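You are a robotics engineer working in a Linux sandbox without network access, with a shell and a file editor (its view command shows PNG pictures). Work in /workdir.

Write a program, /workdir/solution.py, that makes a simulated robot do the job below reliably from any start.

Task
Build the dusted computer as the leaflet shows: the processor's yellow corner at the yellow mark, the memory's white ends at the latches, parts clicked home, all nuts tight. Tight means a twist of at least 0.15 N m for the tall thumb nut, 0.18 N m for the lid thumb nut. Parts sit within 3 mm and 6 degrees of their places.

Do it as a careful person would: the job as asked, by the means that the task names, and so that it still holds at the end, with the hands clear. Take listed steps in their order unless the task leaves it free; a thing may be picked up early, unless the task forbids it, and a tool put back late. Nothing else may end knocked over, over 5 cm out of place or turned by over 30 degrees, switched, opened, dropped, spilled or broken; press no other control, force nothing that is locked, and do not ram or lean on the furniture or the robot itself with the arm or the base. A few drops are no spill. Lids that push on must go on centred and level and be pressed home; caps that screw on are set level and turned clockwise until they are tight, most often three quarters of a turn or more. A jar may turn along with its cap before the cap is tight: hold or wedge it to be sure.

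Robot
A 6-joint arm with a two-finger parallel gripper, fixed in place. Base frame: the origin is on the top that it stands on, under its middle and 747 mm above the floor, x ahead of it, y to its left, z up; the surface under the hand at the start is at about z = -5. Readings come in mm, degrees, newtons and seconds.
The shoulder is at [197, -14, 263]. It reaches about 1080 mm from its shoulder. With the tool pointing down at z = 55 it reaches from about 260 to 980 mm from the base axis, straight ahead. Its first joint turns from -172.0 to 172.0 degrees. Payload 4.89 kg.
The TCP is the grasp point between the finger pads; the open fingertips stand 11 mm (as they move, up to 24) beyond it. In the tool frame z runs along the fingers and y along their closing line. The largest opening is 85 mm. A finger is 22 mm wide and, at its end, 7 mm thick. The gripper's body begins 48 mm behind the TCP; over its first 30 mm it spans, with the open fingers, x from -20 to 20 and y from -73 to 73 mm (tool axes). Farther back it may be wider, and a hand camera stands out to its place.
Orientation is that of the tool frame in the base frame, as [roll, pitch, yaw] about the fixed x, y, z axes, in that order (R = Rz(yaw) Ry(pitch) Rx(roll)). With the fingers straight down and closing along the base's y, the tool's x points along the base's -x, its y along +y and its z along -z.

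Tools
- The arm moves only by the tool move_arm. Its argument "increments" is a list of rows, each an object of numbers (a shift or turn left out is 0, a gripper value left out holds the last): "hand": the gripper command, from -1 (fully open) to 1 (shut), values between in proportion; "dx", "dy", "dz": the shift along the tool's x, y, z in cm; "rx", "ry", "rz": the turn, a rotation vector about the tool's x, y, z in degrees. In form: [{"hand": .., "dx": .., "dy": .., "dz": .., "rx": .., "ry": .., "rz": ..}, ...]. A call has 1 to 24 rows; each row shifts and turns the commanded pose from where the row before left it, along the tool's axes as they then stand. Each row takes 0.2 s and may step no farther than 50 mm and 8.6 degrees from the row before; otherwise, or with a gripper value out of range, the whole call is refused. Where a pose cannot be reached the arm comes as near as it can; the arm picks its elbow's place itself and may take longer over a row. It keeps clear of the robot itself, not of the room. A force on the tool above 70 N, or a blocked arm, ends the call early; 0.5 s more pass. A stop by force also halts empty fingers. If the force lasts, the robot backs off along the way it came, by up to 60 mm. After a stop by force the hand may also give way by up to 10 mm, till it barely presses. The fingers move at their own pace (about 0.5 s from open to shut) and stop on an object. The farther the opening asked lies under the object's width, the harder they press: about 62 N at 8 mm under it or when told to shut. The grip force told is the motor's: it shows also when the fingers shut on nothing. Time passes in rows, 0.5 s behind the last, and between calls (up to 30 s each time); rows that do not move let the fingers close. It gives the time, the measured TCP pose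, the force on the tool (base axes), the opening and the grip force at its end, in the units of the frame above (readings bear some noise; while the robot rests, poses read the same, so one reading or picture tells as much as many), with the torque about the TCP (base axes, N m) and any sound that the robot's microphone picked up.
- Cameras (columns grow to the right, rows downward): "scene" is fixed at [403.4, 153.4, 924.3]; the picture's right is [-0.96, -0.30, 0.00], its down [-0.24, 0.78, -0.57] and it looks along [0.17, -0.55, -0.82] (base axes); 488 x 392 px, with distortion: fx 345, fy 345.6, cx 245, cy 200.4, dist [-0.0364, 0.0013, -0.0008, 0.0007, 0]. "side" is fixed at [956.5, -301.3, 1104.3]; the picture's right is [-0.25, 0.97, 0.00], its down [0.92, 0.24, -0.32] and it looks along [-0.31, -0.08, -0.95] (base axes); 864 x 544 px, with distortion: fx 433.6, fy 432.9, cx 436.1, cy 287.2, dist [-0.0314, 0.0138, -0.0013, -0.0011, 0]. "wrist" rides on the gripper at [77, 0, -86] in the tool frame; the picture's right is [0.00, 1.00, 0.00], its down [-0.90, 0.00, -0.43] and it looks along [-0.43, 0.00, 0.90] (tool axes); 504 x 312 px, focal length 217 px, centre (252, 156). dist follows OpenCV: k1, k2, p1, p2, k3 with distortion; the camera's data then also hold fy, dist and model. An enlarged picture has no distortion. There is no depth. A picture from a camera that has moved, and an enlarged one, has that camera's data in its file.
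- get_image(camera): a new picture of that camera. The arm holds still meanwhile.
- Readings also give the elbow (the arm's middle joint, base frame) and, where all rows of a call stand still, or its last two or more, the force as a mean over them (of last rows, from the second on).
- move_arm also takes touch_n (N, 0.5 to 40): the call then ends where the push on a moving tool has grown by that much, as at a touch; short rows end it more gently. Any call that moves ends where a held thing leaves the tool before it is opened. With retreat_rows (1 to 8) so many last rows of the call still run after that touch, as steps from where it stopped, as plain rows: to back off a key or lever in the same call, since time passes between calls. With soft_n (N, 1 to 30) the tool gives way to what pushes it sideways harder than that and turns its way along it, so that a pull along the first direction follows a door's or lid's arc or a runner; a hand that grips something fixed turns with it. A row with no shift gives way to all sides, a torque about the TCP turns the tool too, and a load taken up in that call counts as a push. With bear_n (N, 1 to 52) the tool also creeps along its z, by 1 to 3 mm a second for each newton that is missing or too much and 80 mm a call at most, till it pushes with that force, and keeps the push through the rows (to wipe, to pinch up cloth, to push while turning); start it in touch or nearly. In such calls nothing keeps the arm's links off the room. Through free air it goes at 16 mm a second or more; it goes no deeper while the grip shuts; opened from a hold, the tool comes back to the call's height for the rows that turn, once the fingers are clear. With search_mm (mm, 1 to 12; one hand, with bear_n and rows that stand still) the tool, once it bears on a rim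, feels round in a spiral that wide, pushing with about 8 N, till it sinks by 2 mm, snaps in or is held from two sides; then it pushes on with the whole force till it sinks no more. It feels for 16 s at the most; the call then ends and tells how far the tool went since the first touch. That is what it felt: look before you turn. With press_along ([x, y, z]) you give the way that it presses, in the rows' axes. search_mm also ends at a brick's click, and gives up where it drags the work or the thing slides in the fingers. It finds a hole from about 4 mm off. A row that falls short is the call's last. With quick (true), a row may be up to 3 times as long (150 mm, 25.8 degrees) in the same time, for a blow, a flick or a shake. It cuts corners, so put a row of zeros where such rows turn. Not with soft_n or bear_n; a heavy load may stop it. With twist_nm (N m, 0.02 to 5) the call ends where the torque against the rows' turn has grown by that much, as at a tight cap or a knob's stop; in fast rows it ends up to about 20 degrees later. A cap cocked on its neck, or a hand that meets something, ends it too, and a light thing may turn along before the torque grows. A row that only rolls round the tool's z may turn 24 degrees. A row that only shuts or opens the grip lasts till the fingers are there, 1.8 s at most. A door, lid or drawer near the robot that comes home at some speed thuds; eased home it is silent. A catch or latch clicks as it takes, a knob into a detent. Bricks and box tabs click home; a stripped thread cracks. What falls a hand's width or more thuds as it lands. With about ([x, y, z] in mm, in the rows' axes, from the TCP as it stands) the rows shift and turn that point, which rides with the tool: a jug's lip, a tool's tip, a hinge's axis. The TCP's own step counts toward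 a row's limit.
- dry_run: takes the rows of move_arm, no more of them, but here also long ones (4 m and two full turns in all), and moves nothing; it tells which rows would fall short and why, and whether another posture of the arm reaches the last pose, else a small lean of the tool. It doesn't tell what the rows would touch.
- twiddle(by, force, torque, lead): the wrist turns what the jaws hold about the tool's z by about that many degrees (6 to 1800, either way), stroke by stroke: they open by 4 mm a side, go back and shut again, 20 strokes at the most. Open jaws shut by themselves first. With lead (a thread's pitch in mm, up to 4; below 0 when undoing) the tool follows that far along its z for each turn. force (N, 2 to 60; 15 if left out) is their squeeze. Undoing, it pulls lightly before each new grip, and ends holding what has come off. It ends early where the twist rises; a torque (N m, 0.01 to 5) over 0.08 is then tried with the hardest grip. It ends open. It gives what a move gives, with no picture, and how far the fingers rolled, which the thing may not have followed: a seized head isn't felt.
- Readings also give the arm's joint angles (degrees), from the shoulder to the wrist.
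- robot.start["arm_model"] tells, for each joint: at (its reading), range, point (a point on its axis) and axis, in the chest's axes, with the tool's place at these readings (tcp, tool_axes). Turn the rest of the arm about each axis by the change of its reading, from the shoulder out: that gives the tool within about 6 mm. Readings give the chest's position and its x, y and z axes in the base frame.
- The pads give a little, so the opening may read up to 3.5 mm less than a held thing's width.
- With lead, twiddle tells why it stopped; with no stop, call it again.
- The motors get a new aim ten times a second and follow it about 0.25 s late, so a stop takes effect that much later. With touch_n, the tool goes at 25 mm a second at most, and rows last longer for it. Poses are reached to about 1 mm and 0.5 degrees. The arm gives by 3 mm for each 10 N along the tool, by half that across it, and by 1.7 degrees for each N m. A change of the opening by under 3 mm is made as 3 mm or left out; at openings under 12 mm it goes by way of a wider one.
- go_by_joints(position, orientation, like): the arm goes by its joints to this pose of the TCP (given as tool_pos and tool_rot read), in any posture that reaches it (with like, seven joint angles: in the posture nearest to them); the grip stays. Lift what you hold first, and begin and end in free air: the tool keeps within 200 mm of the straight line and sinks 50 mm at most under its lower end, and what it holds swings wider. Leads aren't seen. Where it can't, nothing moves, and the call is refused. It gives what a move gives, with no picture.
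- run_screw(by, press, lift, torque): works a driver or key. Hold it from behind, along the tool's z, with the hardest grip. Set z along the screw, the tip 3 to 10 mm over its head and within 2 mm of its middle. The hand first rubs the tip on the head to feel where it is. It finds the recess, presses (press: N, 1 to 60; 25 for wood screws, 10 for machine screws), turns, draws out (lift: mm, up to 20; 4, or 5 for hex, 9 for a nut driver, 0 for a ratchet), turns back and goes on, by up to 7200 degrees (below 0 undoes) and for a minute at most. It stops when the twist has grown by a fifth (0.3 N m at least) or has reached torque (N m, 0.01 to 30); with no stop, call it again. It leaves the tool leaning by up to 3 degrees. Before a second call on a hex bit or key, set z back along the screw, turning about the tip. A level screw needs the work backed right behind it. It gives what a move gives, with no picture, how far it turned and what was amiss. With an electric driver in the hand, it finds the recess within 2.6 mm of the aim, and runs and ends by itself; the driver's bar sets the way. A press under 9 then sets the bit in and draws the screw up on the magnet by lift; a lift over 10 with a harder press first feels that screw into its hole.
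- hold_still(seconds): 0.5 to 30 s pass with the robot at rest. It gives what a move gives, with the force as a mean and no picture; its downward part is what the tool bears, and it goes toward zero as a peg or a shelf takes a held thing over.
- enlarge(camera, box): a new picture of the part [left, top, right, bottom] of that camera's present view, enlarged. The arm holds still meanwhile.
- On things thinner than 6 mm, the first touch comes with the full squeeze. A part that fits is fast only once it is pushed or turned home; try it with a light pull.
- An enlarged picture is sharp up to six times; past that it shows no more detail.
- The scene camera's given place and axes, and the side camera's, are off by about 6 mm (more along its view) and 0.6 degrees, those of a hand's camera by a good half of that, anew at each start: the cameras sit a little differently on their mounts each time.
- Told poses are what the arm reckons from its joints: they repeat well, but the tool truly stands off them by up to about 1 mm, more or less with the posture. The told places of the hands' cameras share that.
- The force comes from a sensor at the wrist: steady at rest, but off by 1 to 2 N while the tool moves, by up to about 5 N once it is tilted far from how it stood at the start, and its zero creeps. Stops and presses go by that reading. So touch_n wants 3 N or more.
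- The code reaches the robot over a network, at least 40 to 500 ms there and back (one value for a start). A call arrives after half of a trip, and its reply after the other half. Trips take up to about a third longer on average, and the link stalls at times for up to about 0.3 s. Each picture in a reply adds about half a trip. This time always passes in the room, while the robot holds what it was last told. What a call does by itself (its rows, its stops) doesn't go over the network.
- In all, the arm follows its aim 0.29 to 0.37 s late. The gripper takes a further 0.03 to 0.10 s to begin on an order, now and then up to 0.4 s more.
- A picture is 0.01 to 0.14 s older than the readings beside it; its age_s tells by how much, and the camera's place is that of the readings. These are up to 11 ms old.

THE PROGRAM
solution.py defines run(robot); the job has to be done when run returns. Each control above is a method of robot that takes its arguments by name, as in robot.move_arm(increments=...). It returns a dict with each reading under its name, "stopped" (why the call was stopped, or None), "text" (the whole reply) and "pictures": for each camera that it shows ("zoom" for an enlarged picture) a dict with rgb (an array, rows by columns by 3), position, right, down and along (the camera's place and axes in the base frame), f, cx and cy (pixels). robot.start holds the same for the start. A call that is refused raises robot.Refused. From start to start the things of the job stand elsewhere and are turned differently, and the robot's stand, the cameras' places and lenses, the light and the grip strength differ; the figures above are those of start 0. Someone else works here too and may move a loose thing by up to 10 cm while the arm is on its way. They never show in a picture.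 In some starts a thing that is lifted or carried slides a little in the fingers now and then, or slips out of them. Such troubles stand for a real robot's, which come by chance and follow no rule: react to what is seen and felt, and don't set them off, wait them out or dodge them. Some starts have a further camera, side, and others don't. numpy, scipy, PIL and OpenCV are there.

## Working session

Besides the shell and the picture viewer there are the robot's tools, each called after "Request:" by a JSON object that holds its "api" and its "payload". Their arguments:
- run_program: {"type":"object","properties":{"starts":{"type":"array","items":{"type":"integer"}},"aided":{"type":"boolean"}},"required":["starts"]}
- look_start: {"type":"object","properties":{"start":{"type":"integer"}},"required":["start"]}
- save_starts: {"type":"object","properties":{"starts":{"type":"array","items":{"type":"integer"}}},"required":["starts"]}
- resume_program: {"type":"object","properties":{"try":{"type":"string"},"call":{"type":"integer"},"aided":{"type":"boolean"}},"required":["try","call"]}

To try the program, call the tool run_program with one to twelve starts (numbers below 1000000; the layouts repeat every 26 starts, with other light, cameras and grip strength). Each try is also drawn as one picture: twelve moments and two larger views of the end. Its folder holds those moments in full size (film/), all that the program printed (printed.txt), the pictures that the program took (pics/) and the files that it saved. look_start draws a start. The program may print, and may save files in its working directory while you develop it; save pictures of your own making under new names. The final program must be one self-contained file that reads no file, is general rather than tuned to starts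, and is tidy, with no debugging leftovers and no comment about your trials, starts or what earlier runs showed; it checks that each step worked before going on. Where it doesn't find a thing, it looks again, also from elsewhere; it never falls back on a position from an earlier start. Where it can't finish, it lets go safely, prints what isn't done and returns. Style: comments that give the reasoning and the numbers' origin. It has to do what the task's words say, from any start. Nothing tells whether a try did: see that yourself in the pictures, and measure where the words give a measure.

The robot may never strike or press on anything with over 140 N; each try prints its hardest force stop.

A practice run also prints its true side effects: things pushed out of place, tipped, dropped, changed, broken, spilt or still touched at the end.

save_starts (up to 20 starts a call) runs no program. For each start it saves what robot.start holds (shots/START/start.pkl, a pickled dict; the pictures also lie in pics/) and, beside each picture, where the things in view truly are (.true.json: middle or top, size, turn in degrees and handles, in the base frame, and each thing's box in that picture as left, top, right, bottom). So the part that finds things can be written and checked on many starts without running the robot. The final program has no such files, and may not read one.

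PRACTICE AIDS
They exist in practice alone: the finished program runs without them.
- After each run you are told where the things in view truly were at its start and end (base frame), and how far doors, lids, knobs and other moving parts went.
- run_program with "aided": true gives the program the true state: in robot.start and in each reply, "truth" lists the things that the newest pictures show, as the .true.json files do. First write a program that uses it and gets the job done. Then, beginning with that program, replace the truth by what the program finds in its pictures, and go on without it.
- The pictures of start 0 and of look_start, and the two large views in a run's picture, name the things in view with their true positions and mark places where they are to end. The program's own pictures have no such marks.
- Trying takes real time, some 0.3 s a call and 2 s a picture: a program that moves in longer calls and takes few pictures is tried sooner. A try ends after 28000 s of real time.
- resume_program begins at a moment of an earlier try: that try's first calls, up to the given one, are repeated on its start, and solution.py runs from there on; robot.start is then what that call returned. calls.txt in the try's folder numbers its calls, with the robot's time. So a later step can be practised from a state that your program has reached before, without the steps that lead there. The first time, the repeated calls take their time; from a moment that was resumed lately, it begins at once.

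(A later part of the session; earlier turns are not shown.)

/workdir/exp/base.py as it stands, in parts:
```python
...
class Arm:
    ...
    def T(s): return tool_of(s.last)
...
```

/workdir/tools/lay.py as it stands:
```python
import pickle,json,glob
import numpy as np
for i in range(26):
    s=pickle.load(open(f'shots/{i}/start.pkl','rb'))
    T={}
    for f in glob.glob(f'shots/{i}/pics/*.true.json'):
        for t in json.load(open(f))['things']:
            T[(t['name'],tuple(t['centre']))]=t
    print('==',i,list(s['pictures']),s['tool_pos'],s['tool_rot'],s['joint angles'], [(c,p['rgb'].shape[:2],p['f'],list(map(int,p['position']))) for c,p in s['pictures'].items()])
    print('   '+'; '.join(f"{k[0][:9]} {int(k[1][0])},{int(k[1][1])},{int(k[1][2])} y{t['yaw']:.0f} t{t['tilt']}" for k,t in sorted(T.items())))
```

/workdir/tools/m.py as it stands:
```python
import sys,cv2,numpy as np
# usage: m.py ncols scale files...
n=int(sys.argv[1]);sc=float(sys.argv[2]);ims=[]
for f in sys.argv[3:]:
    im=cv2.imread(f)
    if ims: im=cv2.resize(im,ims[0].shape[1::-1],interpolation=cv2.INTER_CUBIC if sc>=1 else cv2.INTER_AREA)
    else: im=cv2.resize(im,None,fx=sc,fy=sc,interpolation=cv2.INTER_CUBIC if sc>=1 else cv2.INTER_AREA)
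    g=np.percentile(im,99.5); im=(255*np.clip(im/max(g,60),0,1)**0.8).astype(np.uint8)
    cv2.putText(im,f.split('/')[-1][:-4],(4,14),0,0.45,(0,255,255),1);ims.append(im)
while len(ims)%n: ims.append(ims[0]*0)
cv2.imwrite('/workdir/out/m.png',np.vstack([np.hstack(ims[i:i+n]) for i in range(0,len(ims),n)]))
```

Request:
{"api": "run_program", "payload": {"starts": [0], "aided": true}}

```text
start 0: the program ran to its end; ended at 265 s after 250 calls; force stops 0; side effects: none; picture: runs/005_start0/film.png
truly, at the start (base frame, mm): computer frame middle [602.0, -449.0, 47.0], turned 127.0 degrees; processor middle [290.0, -174.0, 22.0], turned 133.0 degrees; heat sink middle [782.0, -345.0, 10.0], turned -52.0 degrees; window lid middle [843.0, -692.0, 9.0], turned 127.0 degrees; tall thumb nut middle [547.0, -182.0, 6.0], turned -175.0 degrees; tall thumb nut middle [598.0, -137.0, 6.0], turned 117.0 degrees; cooling fan middle [913.0, -514.0, 2.0], turned -162.0 degrees; memory stick middle [451.0, -289.0, 15.0], turned 133.0 degrees; memory stick middle [424.0, -259.0, 15.0], turned 133.0 degrees; network card middle [359.0, -190.0, 23.0], turned 43.0 degrees; power module middle [522.0, -114.0, 1.0], turned 109.0 degrees; solid state drive middle [394.0, -227.0, 33.0], turned 133.0 degrees; lid thumb nut middle [500.0, -36.0, 3.0], turned 118.0 degrees; lid thumb nut middle [450.0, -83.0, 3.0], turned -10.0 degrees; leaflet middle [374.0, -582.0, 128.0], turned 138.0 degrees; parts holder middle [380.0, -213.0, 8.0], turned 133.0 degrees
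truly, at the end (base frame, mm): computer frame middle [602.0, -449.0, 47.0], turned 127.0 degrees; processor middle [290.0, -174.0, 22.0], turned 133.0 degrees; heat sink middle [782.0, -345.0, 10.0], turned -52.0 degrees; window lid middle [843.0, -692.0, 9.0], turned 127.0 degrees; tall thumb nut middle [547.0, -182.0, 6.0], turned -175.0 degrees; tall thumb nut middle [598.0, -137.0, 6.0], turned 117.0 degrees; cooling fan middle [913.0, -514.0, 2.0], turned -162.0 degrees; memory stick middle [451.0, -289.0, 15.0], turned 133.0 degrees; memory stick middle [424.0, -259.0, 15.0], turned 133.0 degrees; network card middle [359.0, -190.0, 23.0], turned 43.0 degrees; power module middle [522.0, -114.0, 1.0], turned 109.0 degrees; solid state drive middle [394.0, -227.0, 33.0], turned 133.0 degrees; lid thumb nut middle [500.0, -36.0, 3.0], turned 118.0 degrees; lid thumb nut middle [450.0, -83.0, 3.0], turned -10.0 degrees; parts holder middle [380.0, -213.0, 8.0], turned 133.0 degrees; leaflet middle [374.0, -582.0, 128.0], turned 138.0 degrees
fused it found no way there; nothing moved
jump t 221.9 real 0.8 pos [699.4, -693.5, 226.8] err [ 0.05  0.05 -0.41] [-0.1  -0.3   0.02] F [0.0, 0.6, 1.1] w 85.2 
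   q [-58.9, 72.1, 0.0, 10.2, 90.1, 76.9, -58.6]
mosaic li1 2 3
jump t 227.6 real 1.0 pos [816.5, -550.6, 227.2] err [-0.03  0.2  -0.01] [-0.07  0.1   0.11] F [-0.6, 0.0, 0.7] w 85.2 
   q [-42.0, 67.1, 0.0, 21.2, 100.3, 98.9, 36.5]
mosaic li2 2 3
jump t 232.4 real 0.7 pos [704.5, -578.5, 199.5] err [ 0.14 -0.31  0.55] [-0.03 -0.3  -0.07] F [-0.8, 0.6, 1.4] w 85.2 
   q [-52.4, 46.9, 0.0, 70.0, 141.6, 84.5, -11.9]
mosaic li3 2 2
jump t 236.1 real 0.6 pos [599.9, -299.9, 300.5] err [-0.1  0.1  0.5] [ 0.2 -0.2  0.1] F [0.2, -0.2, 0.3] w 85.2 
   q [-41.5, 17.9, 0.0, 90.8, 109.0, 90.1, -41.4]
small steps
0 [-0.1 -0.3  0.2] [600.0, -300.2, 300.3] [-180.0, 0.0, 179.8] [] 237.3
0 [0. 0. 0.] [600.0, -300.2, 300.3] [-180.0, 0.0, 179.8] [] 238.4
0 [0. 0. 0.] [600.0, -300.2, 300.3] [-180.0, 0.0, 179.8] [] 239.6
0.2 [0. 0. 0.] [600.0, -300.2, 300.3] [-180.0, 0.0, 179.8] [] 240.8
0.2 [0. 0. 0.] [600.0, -300.2, 300.3] [-180.0, 0.0, 179.8] [] 242.0
0.2 [ 0.7 -0.1  0.2] [599.3, -300.3, 300.1] [-180.0, 0.0, 179.8] [] 243.1
0.2 [-0.1  0.1  0. ] [599.4, -300.2, 300.1] [-180.0, 0.0, 179.8] [] 244.3
0.5 [0. 0. 0.] [599.4, -300.2, 300.1] [-180.0, 0.0, 179.8] [] 245.5
0.5 [1.2 0.3 0.2] [598.2, -299.9, 299.9] [-180.0, 0.0, 179.8] [] 246.7
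0.5 [-0.  -0.1  0.1] [598.2, -300.0, 299.8] [-180.0, 0.0, 179.8] [] 247.9
1.0 [ 1.  -0.4 -0.1] [597.2, -300.4, 299.9] [-180.0, 0.0, 179.8] [] 249.1
1.0 [ 1.4  0.8 -0.1] [595.8, -299.6, 300.0] [-180.0, 0.0, 179.8] [] 250.2
1.0 [ 0.8 -0.3  0. ] [595.0, -299.9, 300.0] [-180.0, 0.0, 179.8] [] 251.4
-1.0 [0.  0.  0.1] [595.0, -299.9, 299.9] [-180.0, 0.0, 179.8] [] 252.6
-1.0 [-1.7 -0.4  0.1] [596.7, -300.3, 299.8] [-180.0, 0.0, 179.8] [] 253.8
-1.0 [-0.9  0.4 -0.1] [597.6, -299.9, 299.9] [-180.0, 0.0, 179.8] [] 255.0
3.0 [ 3.1 -0.   0. ] [594.5, -299.9, 299.9] [-180.0, 0.0, 179.8] [] 256.2
-3.0 [-3.3  0.2  0.3] [597.8, -299.7, 299.6] [-180.0, -0.1, 179.8] [] 257.4
10 [ 9.9 -0.   0. ] [587.9, -299.7, 299.6] [-180.0, 0.0, 179.8] [] 258.6
-10 [-9.6  0.   0. ] [597.5, -299.7, 299.6] [-180.0, -0.1, 179.8] [] 259.8
10 [ 9.6 -0.1  0.2] [587.9, -299.8, 299.4] [-180.0, 0.0, 179.8] [] 260.9
-10 [-9.4 -0.3 -0.2] [597.3, -300.1, 299.6] [-180.0, -0.1, 179.8] [] 262.1
0 [ 0.  -0.1 -0.2] [597.3, -300.2, 299.8] [-180.0, 0.0, 179.8] [] 263.3
0 [0. 0. 0.] [597.3, -300.2, 299.8] [-180.0, 0.0, 179.8] [] 264.5
```

```bash
cd /workdir/runs/005_start0; grep -E "mosaic|refused" printed.txt | tr '\n' ';'; python3 ../../tools/m.py 1 1 fr4.png
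```

```text
mosaic fr0 3 4;mosaic fr1 2 4;mosaic fr2 3 4;mosaic fr3 3 4;mosaic fr4 3 4;mosaic fr5 3 3;mosaic fr6 2 2;refused it found no way there; nothing moved;mosaic ho0 2 3;mosaic ho1 2 3;mosaic ho2 2 2;mosaic ho3 2 2;mosaic ho4 2 3;mosaic ho5 2 3;mosaic ho6 2 3;mosaic ho7 2 2;mosaic tn0 1 1;mosaic tn1 1 1;mosaic tn2 1 1;mosaic tn3 1 1;mosaic tn4 1 1;mosaic pm0 1 2;mosaic pm1 1 1;mosaic pm2 1 1;mosaic pm3 1 1;mosaic pm4 1 1;mosaic ln0 1 1;mosaic ln1 1 1;mosaic ln2 1 1;mosaic ln3 1 1;mosaic ln4 1 1;mosaic hs0 2 2;mosaic hs1 2 2;mosaic hs2 2 2;mosaic hs3 2 2;mosaic hs4 2 2;mosaic cp0 1 2;refused it found no way there; nothing moved;mosaic cp2 1 1;mosaic cp3 1 1;mosaic cp4 1 1;mosaic fa0 1 1;mosaic fa1 1 1;mosaic fa2 1 1;mosaic fa3 1 1;refused it found no way there; nothing moved;mosaic li1 2 3;mosaic li2 2 3;mosaic li3 2 2;
```

View /workdir/out/m.png

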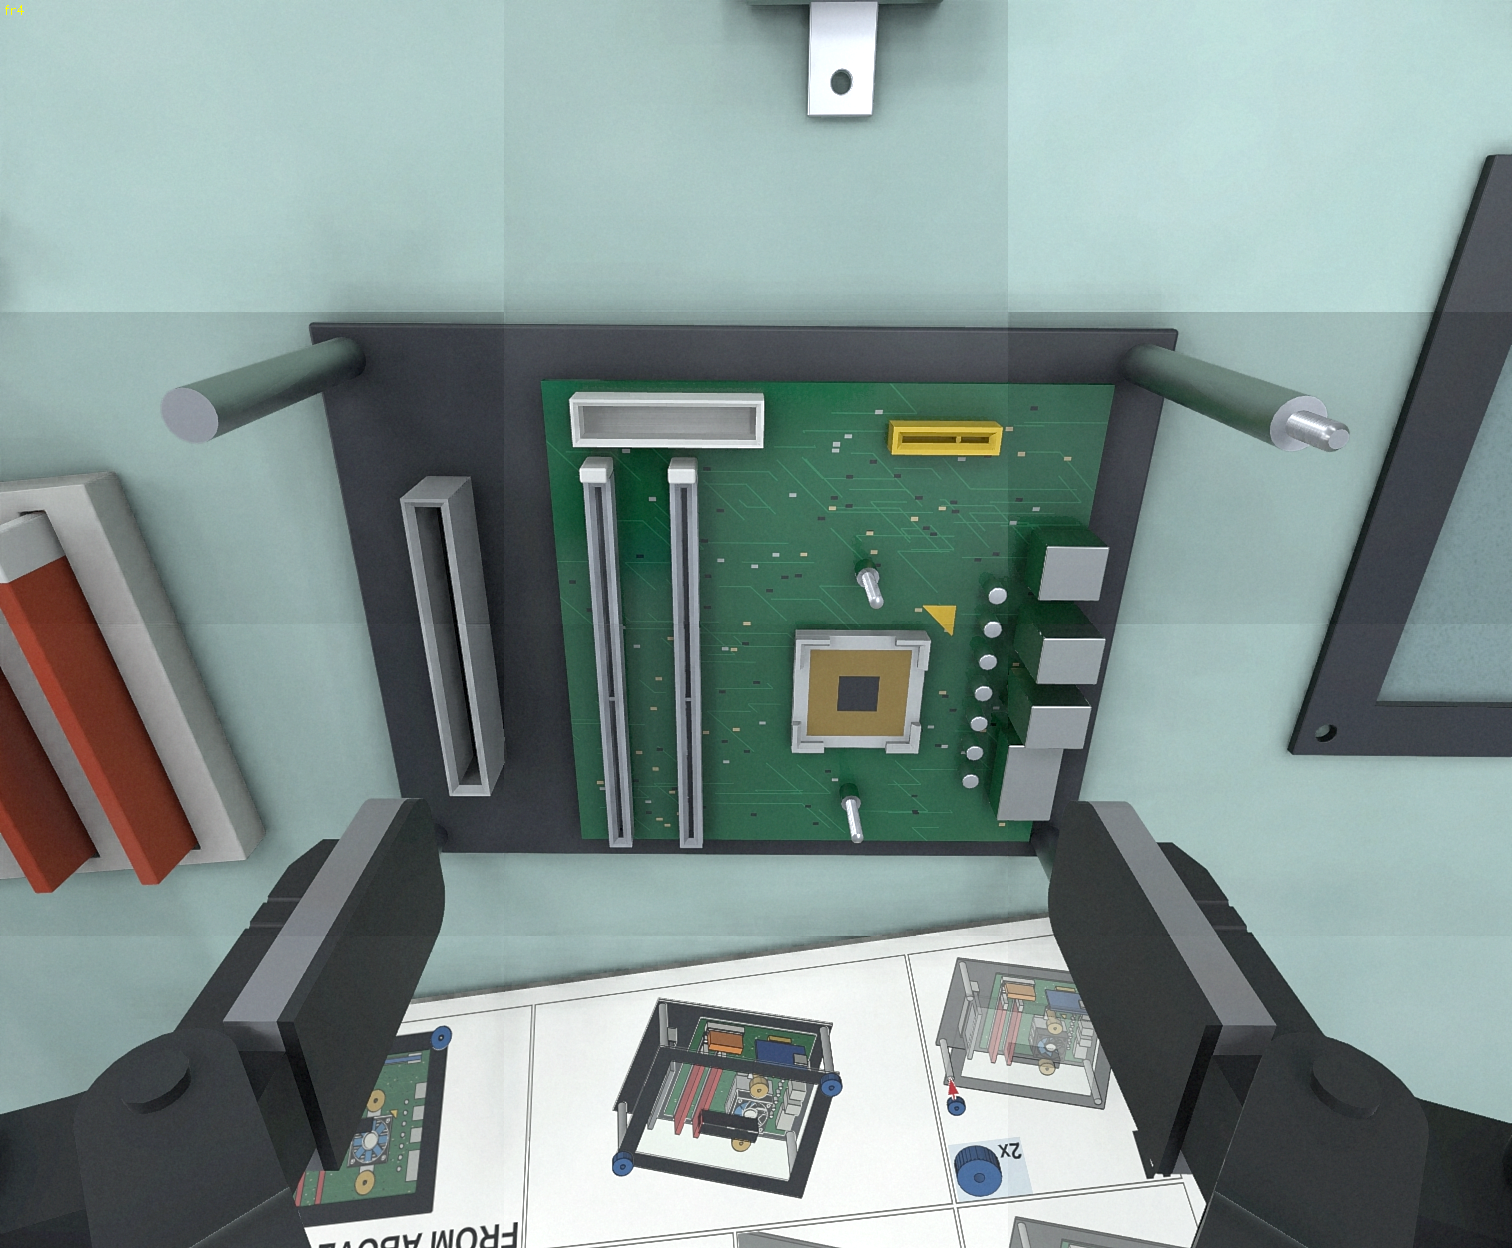

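```bash
cd /workdir/runs/005_start0; python3 ../../tools/m.py 2 1 ho2.png ho3.png ho7.png hs2.png; cp ../../out/m.png ../../out/m2.png; python3 ../../tools/m.py 3 1 tn1.png tn2.png tn4.png pm1.png pm2.png pm4.png ln1.png cp2.png fa3.png
```

```text
(no output)
```

View /workdir/out/m2.png

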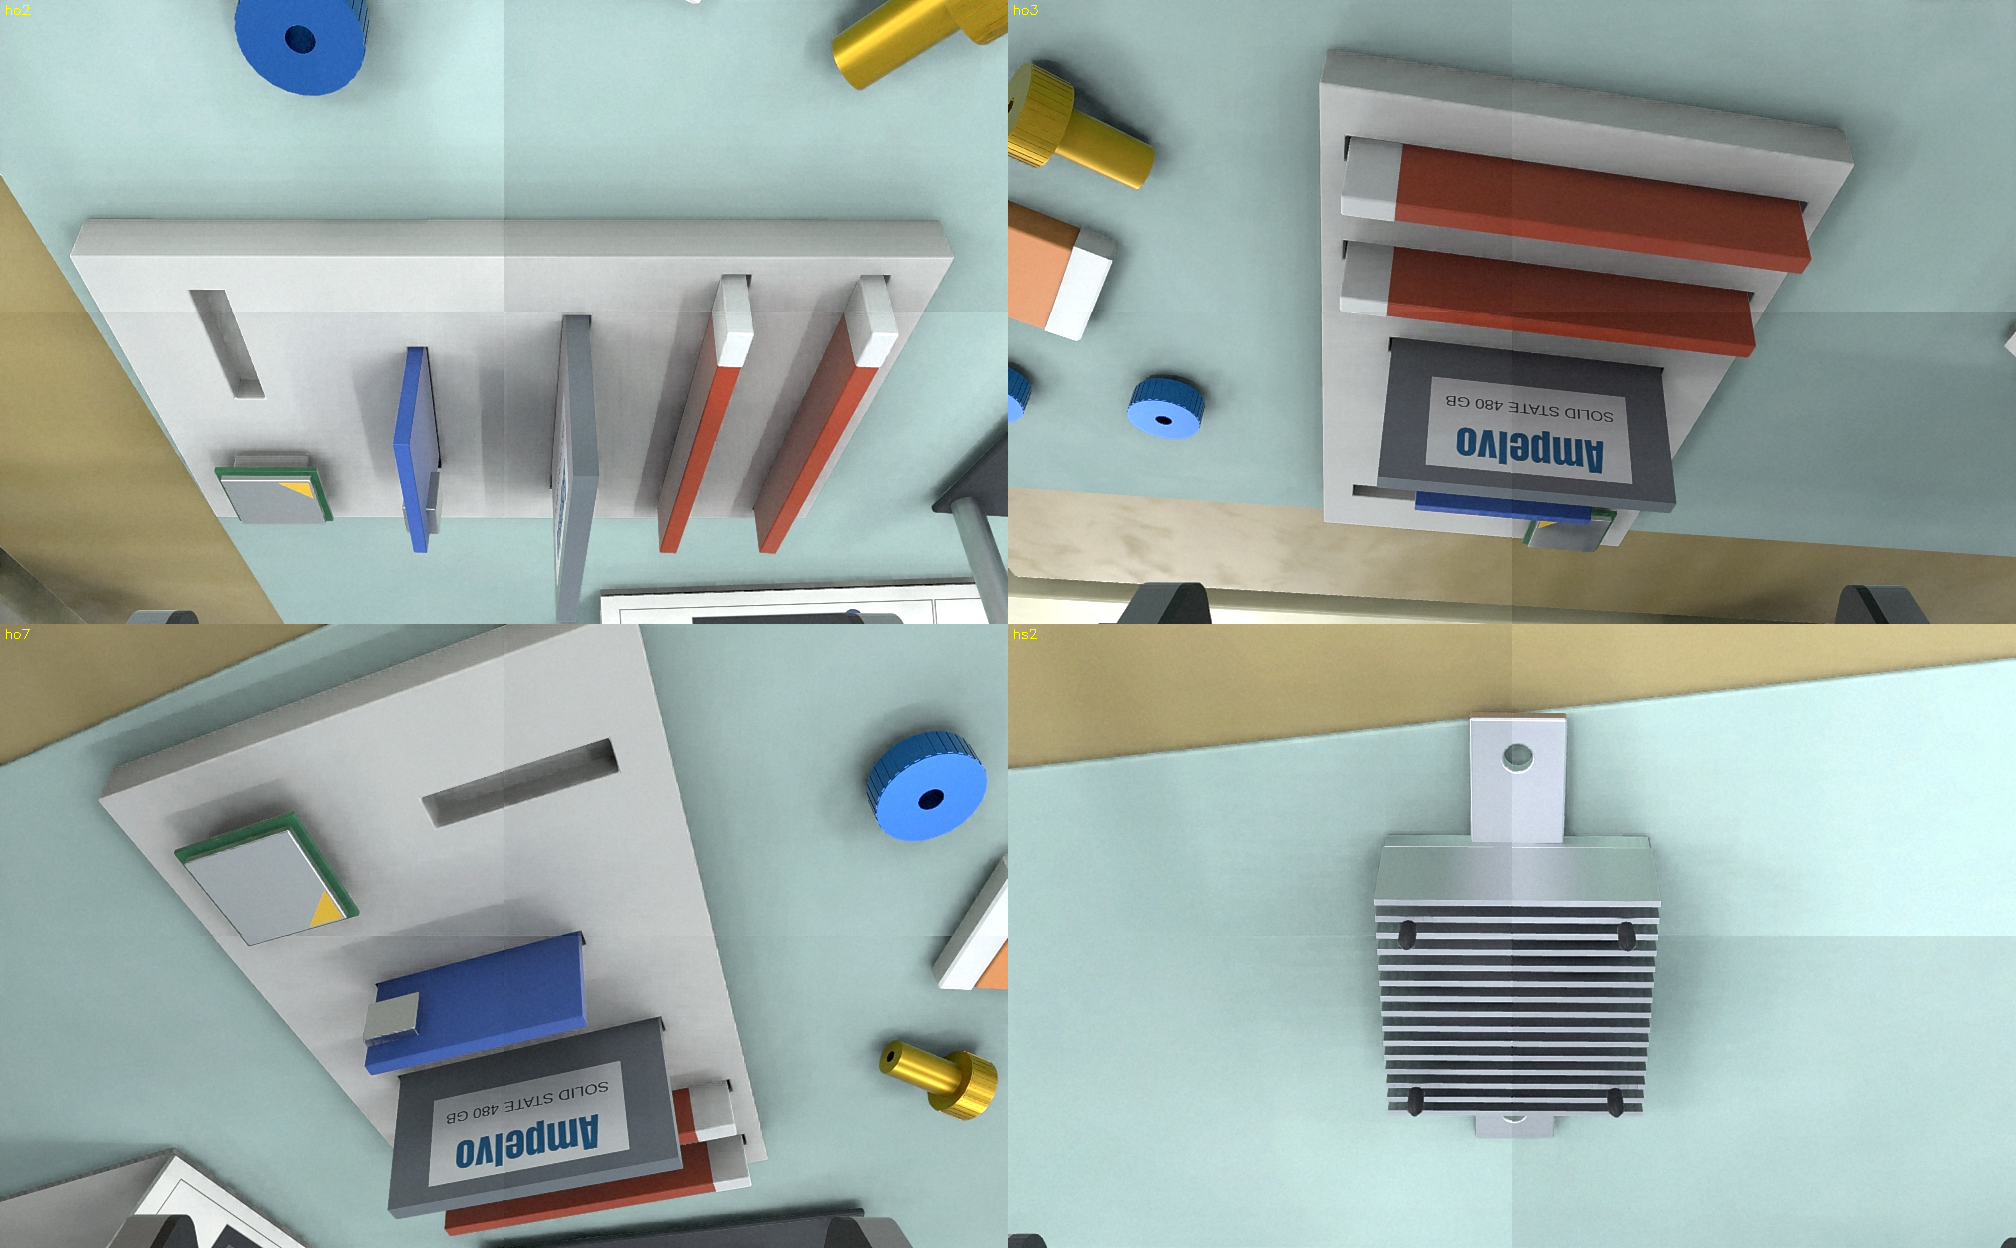

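View /workdir/out/m.png

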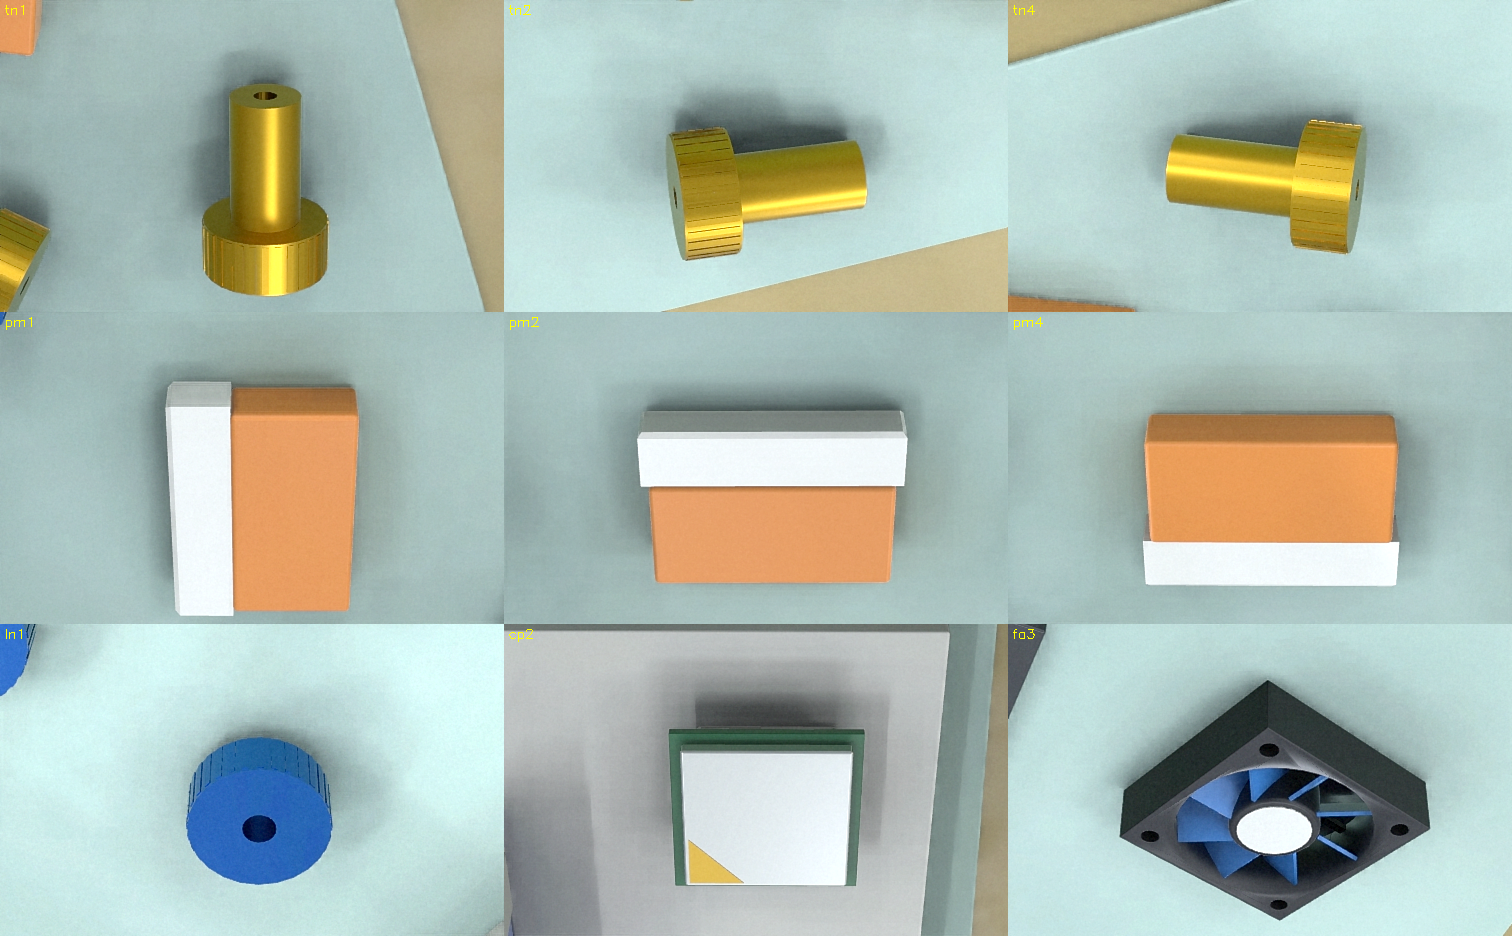

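```bash
cd /workdir
cat > tools/ba.py <<'E'
import pickle,glob,cv2,numpy as np,itertools
from scipy.optimize import least_squares
from scipy.spatial.transform import Rotation as Rot
V=[pickle.load(open(f,'rb')) for f in sorted(glob.glob('runs/005_start0/fr?.pkl')+glob.glob('runs/005_start0/ho?.pkl'))]
sift=cv2.SIFT_create(4000,contrastThreshold=0.02)
for v in V:
    v['k'],v['d']=sift.detectAndCompute(cv2.cvtColor(v['rgb'],cv2.COLOR_RGB2GRAY),None)
    v['R']=np.array([v['right'],v['down'],v['along']]).T
    print(v['name'],np.round(v['tool'][:3,:3].T@(v['position']-v['tool'][:3,3]),2),np.round(v['tool'][:3,:3].T@v['along'],4))
M=[]
for i,j in itertools.combinations(range(len(V)),2):
    for a,b in cv2.BFMatcher().knnMatch(V[i]['d'],V[j]['d'],k=2):
        if a.distance<.7*b.distance: M.append((i,j,*V[i]['k'][a.queryIdx].pt,*V[j]['k'][a.trainIdx].pt))
M=np.array(M);R=np.array([v['R'] for v in V]);P=np.array([v['position'] for v in V]);K=np.array([[v['f'],v['cx'],v['cy']] for v in V])
def res(x,M):
    out=[]
    for i,uv in ((M[:,0].astype(int),M[:,2:4]),(M[:,1].astype(int),M[:,4:6])):
        d=np.c_[(uv+.25-K[i,1:])/K[i,:1]/(1+x[6]),np.ones(len(i))]@Rot.from_rotvec(x[3:6]).as_matrix().T
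        d=np.einsum('nij,nj->ni',R[i],d);out.append((P[i]+R[i]@x[:3],d/np.linalg.norm(d,axis=1)[:,None]))
    n=np.cross(out[0][1],out[1][1]);n/=np.linalg.norm(n,axis=1)[:,None]
    return np.sum(n*(out[0][0]-out[1][0]),1)
x=np.zeros(7)
for th in (8,3,1.5,.8):
    m=M[abs(res(x,M))<th];x=least_squares(res,x,args=(m,),loss='cauchy',f_scale=th/5,x_scale=[1,1,1,.003,.003,.003,.003]).x
    print(len(m),np.round(x[:3],2),np.round(np.degrees(x[3:6]),3),x[6],np.median(abs(res(x,m))))
np.save('out/he0.npy',x)
E
python3 tools/ba.py
```

```text
fr0 [ 76.78  -0.62 -86.23] [-4.318e-01 -9.000e-04  9.020e-01]
fr1 [ 76.65  -0.22 -86.8 ] [-4.299e-01 -2.000e-04  9.028e-01]
fr2 [ 76.57  -0.39 -86.77] [-4.297e-01 -6.000e-04  9.030e-01]
fr3 [ 7.632e+01 -2.000e-02 -8.663e+01] [-0.4304 -0.      0.9027]
fr4 [ 76.36  -0.29 -86.77] [-0.4305 -0.0017  0.9026]
fr5 [ 76.25  -0.32 -86.72] [-0.4304 -0.0011  0.9026]
fr6 [ 76.85   0.14 -87.16] [-0.4291 -0.0013  0.9032]
ho0 [ 76.57   0.18 -86.23] [-0.4314 -0.003   0.9021]
ho1 [ 76.31  -0.17 -86.34] [-4.312e-01 -1.000e-04  9.023e-01]
ho2 [ 76.12  -0.18 -86.65] [-0.43   -0.0023  0.9028]
ho3 [ 76.45  -0.85 -86.76] [-4.304e-01  7.000e-04  9.027e-01]
ho4 [ 76.65  -0.31 -86.63] [-4.320e-01  8.000e-04  9.019e-01]
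ho5 [ 76.4  -0.5 -86.3] [-0.4297 -0.0014  0.903 ]
ho6 [ 76.45  -0.47 -86.73] [-0.4292 -0.      0.9032]
ho7 [ 76.57  -0.46 -86.37] [-0.4308 -0.0019  0.9024]
1878 [-0.68 -3.68  1.81] [ 0.179 -0.002 -0.299] 0.00482252401384491 0.29810814697821497
1677 [-0.66 -3.11  2.78] [ 0.319 -0.011 -0.239] -0.002856248557593691 0.2259817790938793
1578 [-0.56 -3.    3.  ] [ 0.348 -0.031 -0.207] -0.004164069147008161 0.2113027413324602
1480 [-0.5  -2.91  3.01] [ 0.371 -0.045 -0.191] -0.00441404554941983 0.184018512322556
```

```bash
cd /workdir; python3 -c "
import json,glob
fs=sorted(glob.glob('runs/005_start0/pics/*zoom.json'));print(len(fs))
for f in fs[:4]+fs[11:16]+fs[19:24]+fs[31:36]:
    j=json.load(open(f));print(f[-13:],j['position'],j['along'],j['right'],j['age_s'],j['f'],j['cx'],j['cy'])
"; grep -A1 jump runs/005_start0/printed.txt | head -12; du -sh runs; df -h . | tail -1
```

```text
172
005_zoom.json [524.5, -346.6, 276.4] [0.256, -0.3438, -0.9035] [0.7996, 0.6005, -0.0019] 0.031 867.1 736.0 624.0
006_zoom.json [524.4, -346.6, 276.4] [0.2561, -0.3438, -0.9034] [0.7997, 0.6004, -0.0018] 0.019 867.1 232.0 624.0
007_zoom.json [524.4, -346.6, 276.5] [0.2561, -0.3439, -0.9034] [0.7996, 0.6004, -0.0019] 0.028 867.1 -272.0 624.0
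008_zoom.json [524.5, -346.6, 276.5] [0.256, -0.3438, -0.9035] [0.7996, 0.6005, -0.0019] 0.046 867.1 736.0 312.0
016_zoom.json [524.4, -346.6, 276.4] [0.256, -0.3438, -0.9035] [0.7996, 0.6005, -0.0019] 0.024 867.1 -272.0 -312.0
019_zoom.json [600.8, -447.4, 335.3] [0.0045, -0.0089, -0.9999] [0.7992, 0.6011, -0.0018] 0.025 867.1 504.0 624.0
020_zoom.json [600.8, -447.4, 335.3] [0.0046, -0.009, -0.9999] [0.7992, 0.6011, -0.0017] 0.037 867.1 0.0 624.0
021_zoom.json [600.8, -447.4, 335.3] [0.0047, -0.0091, -0.9999] [0.7992, 0.6011, -0.0017] 0.032 867.1 504.0 312.0
022_zoom.json [600.8, -447.4, 335.4] [0.0047, -0.0091, -0.9999] [0.7992, 0.6011, -0.0017] 0.02 867.1 0.0 312.0
027_zoom.json [600.8, -447.4, 335.3] [0.0047, -0.0091, -0.9999] [0.7992, 0.6011, -0.0017] 0.021 867.1 0.0 -312.0
029_zoom.json [499.6, -526.8, 276.6] [0.3423, 0.2572, -0.9037] [-0.6005, 0.7996, 0.0001] 0.022 867.1 736.0 624.0
030_zoom.json [499.6, -526.7, 276.5] [0.3423, 0.2574, -0.9037] [-0.6002, 0.7998, 0.0005] 0.03 867.1 232.0 624.0
031_zoom.json [499.6, -526.8, 276.4] [0.3423, 0.2574, -0.9037] [-0.6001, 0.7998, 0.0006] 0.025 867.1 -272.0 624.0
032_zoom.json [499.6, -526.8, 276.5] [0.3423, 0.2574, -0.9037] [-0.6001, 0.7998, 0.0005] 0.024 867.1 736.0 312.0
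041_zoom.json [499.6, -526.7, 276.5] [0.3423, 0.2574, -0.9037] [-0.6001, 0.7998, 0.0005] 0.028 867.1 -272.0 -312.0
044_zoom.json [660.4, -563.7, 276.1] [-0.1947, 0.3856, -0.9019] [-0.8917, -0.4527, -0.001] 0.041 867.1 752.0 624.0
045_zoom.json [660.3, -563.7, 276.1] [-0.1946, 0.3856, -0.9019] [-0.8918, -0.4523, -0.001] 0.03 867.1 248.0 624.0
046_zoom.json [660.3, -563.7, 276.1] [-0.1946, 0.3856, -0.9019] [-0.8919, -0.4523, -0.0009] 0.028 867.1 -256.0 624.0
047_zoom.json [660.3, -563.7, 276.1] [-0.1946, 0.3856, -0.9019] [-0.8919, -0.4523, -0.0009] 0.026 867.1 752.0 312.0
jump t 4.5 real 0.9 pos [500.0, -400.0, 400.0] err [0. 0. 0.] [ 0.1  0.1 -0. ] F [-0.2, -0.1, 0.3] w 85.2 
   q [-55.2, 12.2, 0.0, 83.2, 95.2, 90.1, -2.2]
jump t 6.1 real 0.5 pos [570.9, -407.4, 189.9] err [ 0.29 -0.05  0.12] [ 0.1  0.2 -0. ] F [0.0, -0.3, 0.7] w 85.2 
   q [-50.4, 28.8, 0.0, 92.3, 121.0, 90.1, 2.7]
--
jump t 13.7 real 0.7 pos [620.7, -473.7, 224.3] err [ 0.31 -0.29 -0.2 ] [ 0.1 -0.1  0. ] F [0.9, -0.2, -0.7] w 85.2 
   q [-51.0, 53.4, 0.0, 41.0, 69.6, 89.2, 1.9]
--
jump t 20.2 real 0.9 pos [560.4, -480.5, 189.7] err [ 0.05 -0.11 -0.08] [0.  0.1 0. ] F [0.1, -0.4, 0.5] w 85.2 
   q [-55.0, 33.6, 0.0, 84.6, 118.2, 90.1, -92.0]
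--
jump t 28.3 real 0.8 pos [625.8, -495.5, 189.6] err [ 0.12 -0.03 -0.18] [ 0.1 -0.1  0. ] F [-0.3, 0.1, 0.3] w 85.2 
175M	runs
/dev/vda        252G  1.6G   80G   2% /
```

```bash
cd /workdir; cat > src/10_geometry.py <<'E'
# ---------------------------------------------------------------- geometry
# Poses are 4x4 matrices; lengths are in mm and angles in degrees.

X, Y, Z = np.eye(3)


def pose(rotation=None, place=(0, 0, 0)):
    out = np.eye(4)
    if rotation is not None:
        out[:3, :3] = rotation
    out[:3, 3] = place
    return out


def shift(x=0.0, y=0.0, z=0.0):
    return pose(None, (x, y, z))


def turn(axis, degrees):
    return pose(cv2.Rodrigues(np.radians(degrees) * np.asarray(axis, float))[0])


def flat(x, y, z, heading):
    return shift(x, y, z) @ turn(Z, heading)


def from_twist(twist):
    """Pose from three shifts and a rotation vector."""
    return shift(*twist[:3]) @ turn(twist[3:], 1)


def to_twist(T):
    return np.r_[T[:3, 3], np.degrees(Rotation.from_matrix(T[:3, :3]).as_rotvec())]


def inv(T):
    return pose(T[:3, :3].T, -T[:3, :3].T @ T[:3, 3])


def apply(T, points):
    return np.asarray(points, float) @ T[:3, :3].T + T[:3, 3]


def norm(v):
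    return np.linalg.norm(v, axis=-1)


def bearing(v):
    return np.degrees(np.arctan2(v[1], v[0]))


def wrap(degrees, period=360):
    return (degrees + period / 2) % period - period / 2


def angle_between(a, b):
    return np.degrees(np.arctan2(norm(np.cross(a, b)), np.dot(a, b)))


def apart(A, B):
    """Distance and angle between two poses."""
    twist = to_twist(inv(A) @ B)
    return norm(twist[:3]), norm(twist[3:])


def blend(A, B, share):
    return A @ from_twist(share * to_twist(inv(A) @ B))


def level(T):
    """The same place and heading with z straight up."""
    return flat(*T[:3, 3], bearing(T[:3, 0]))


def lattice(*axes):
    return np.stack(np.meshgrid(*axes, indexing="ij"), -1).reshape(-1, len(axes)).astype(float)


E
cat > tools/pick.py <<'E'
import pickle,sys,cv2,numpy as np
from scipy.spatial.transform import Rotation
exec(open('/workdir/src/10_geometry.py').read())
x=np.load('/workdir/out/he0.npy');FIX=from_twist(np.r_[x[:3],np.degrees(x[3:6])]);FS=1+x[6]
def cam(v): return pose(np.array([v['right'],v['down'],v['along']]).T,v['position'])@FIX
def ortho(v,T,xr,yr,s):
    xs=np.arange(xr[0],xr[1],1/s);ys=np.arange(yr[1],yr[0],-1/s)
    P=np.stack(np.broadcast_arrays(xs[None],ys[:,None],0),-1)
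    c=apply(inv(cam(v))@T,P);u=c[...,0]/c[...,2]*v['f']*FS+v['cx']-.5;w=c[...,1]/c[...,2]*v['f']*FS+v['cy']-.5
    return cv2.remap(v['rgb'],u.astype('f'),w.astype('f'),cv2.INTER_CUBIC)
if __name__=='__main__':
    V={i:pickle.load(open(f'runs/005_start0/fr{i}.pkl','rb')) for i in range(7)}
    G={i:cv2.GaussianBlur(np.hypot(cv2.Sobel(g:=np.sqrt(v['rgb'].astype('f')),-1,1,0),cv2.Sobel(g,-1,0,1)).max(2),(0,0),1) for i,v in V.items()}
    F=flat(602,-449,-5,127)
    picks=dict(base=[(310,325),(1178,331),(1068,857),(413,852)],board=[(542,381),(1115,384),(1031,842),(582,838)],power=[(570,400),(765,400),(764,447),(573,446)],
     pci=[(889,428),(1003,429),(1000,456),(888,454)],ssd=[(401,498),(449,498),(490,795),(450,795)],dimmA=[(580,471),(608,471),(633,847),(610,847)],dimmB=[(668,471),(697,471),(702,848),(680,848)],
     sock=[(795,641),(930,641),(919,753),(791,752)],gold=[(809,650),(913,651),(904,735),(805,734)],io1=[(1046,547),(1108,548),(1098,600),(1038,599)],io2=[(1038,638),(1104,639),(1096,684),(1031,683)],io3=[(1030,706),(1090,707),(1083,748),(1025,747)],tri=[(922,605),(956,606),(952,636)],
     post=[(189+27*np.cos(a),415+27*np.sin(a)) for a in np.arange(8)*np.pi/4],post2=[(1298+27*np.cos(a),423+27*np.sin(a)) for a in np.arange(8)*np.pi/4],cap=[(997+9*np.cos(a),595+8*np.sin(a)) for a in np.arange(8)*np.pi/4],cap7=[(970+8*np.cos(a),781+7*np.sin(a)) for a in np.arange(8)*np.pi/4],stud=[(877+5*np.cos(a),601+5*np.sin(a)) for a in np.arange(8)*np.pi/4],stud2=[(857+5*np.cos(a),837+5*np.sin(a)) for a in np.arange(8)*np.pi/4],key=[(957,436),(962,436),(962,443),(957,443)],keyd=[(685,697),(692,697),(692,700),(685,700)])
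    v=V[4];C=inv(F)@cam(v)
    for k,p in picks.items():
        p=np.array(p,float);d=np.c_[(p+.5-[v['cx'],v['cy']])/v['f']/FS,np.ones(len(p))]@C[:3,:3].T;best=[]
        for z in np.arange(0,110,.25):
            P=C[:3,3]+d*((z-C[2,3])/d[:,2:]);Q=np.concatenate([P+(np.roll(P,1,0)-P)*t for t in np.linspace(.1,.9,9)]);s=0
            for i,w in V.items():
                c=apply(inv(cam(w))@F,Q);u=(c[:,:2]/c[:,2:]*w['f']*FS+[w['cx']-.5,w['cy']-.5]).astype('f')
                s+=np.sqrt(cv2.remap(G[i],u[None,:,0].copy(),u[None,:,1].copy(),cv2.INTER_LINEAR)).mean()
            best.append((s,z,P))
        s,z,P=max(best,key=lambda b:b[0]);print(k,z,np.round(P[:,:2].mean(0),1),np.round(np.ptp(P[:,:2],axis=0),1),np.round(P[:,:2],1).tolist() if k in('base','tri') else '')
E
python3 tools/pick.py
```

```text
base 7.5 [-0.   0.1] [259.7 199.5] [[129.3, -99.5], [-129.4, -99.1], [-129.9, 100.0], [129.8, 99.0]]
board 15.75 [-25.1   0.2] [171.1 170.8] 
power 27.0 [ 22.  -75.1] [56.  13.6] 
pci 24.75 [-59.3 -69.6] [33.6  8.1] 
ssd 31.75 [94.2 -0.3] [ 14.6 107.1] 
dimmA 24.5 [44.5 10.8] [  9.1 142.1] 
dimmB 24.5 [18.4 10.9] [  8.7 142.5] 
sock 24.5 [-39.5  18. ] [44.7 43.7] 
gold 21.0 [-39.6  18. ] [34.8 33.2] 
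io1 31.75 [-101.1  -30.7] [18.9 17.4] 
io2 42.0 [-100.1   -5.8] [20.5 15.9] 
io3 42.0 [-100.8   18. ] [19.5 15.7] 
tri 16.0 [-67.1  -9.1] [11.3 11.4] [[-59.6, -13.0], [-70.9, -12.7], [-70.8, -1.6]]
post 90.25 [120.1 -90.1] [11.7 11.6] 
post2 90.5 [-119.4  -89.7] [11.7 11.6] 
cap 23.5 [-81.5 -20. ] [5.8 5.6] 
cap7 23.75 [-81.4  52.1] [5.7 6. ] 
stud 43.25 [-39.8 -26.4] [3.  3.2] 
stud2 42.5 [-39.5  62. ] [3.4 4.3] 
key 22.75 [-64.  -69.8] [1.7 2.1] 
keyd 20.5 [18.4 20.6] [2.4 1.2] 
```

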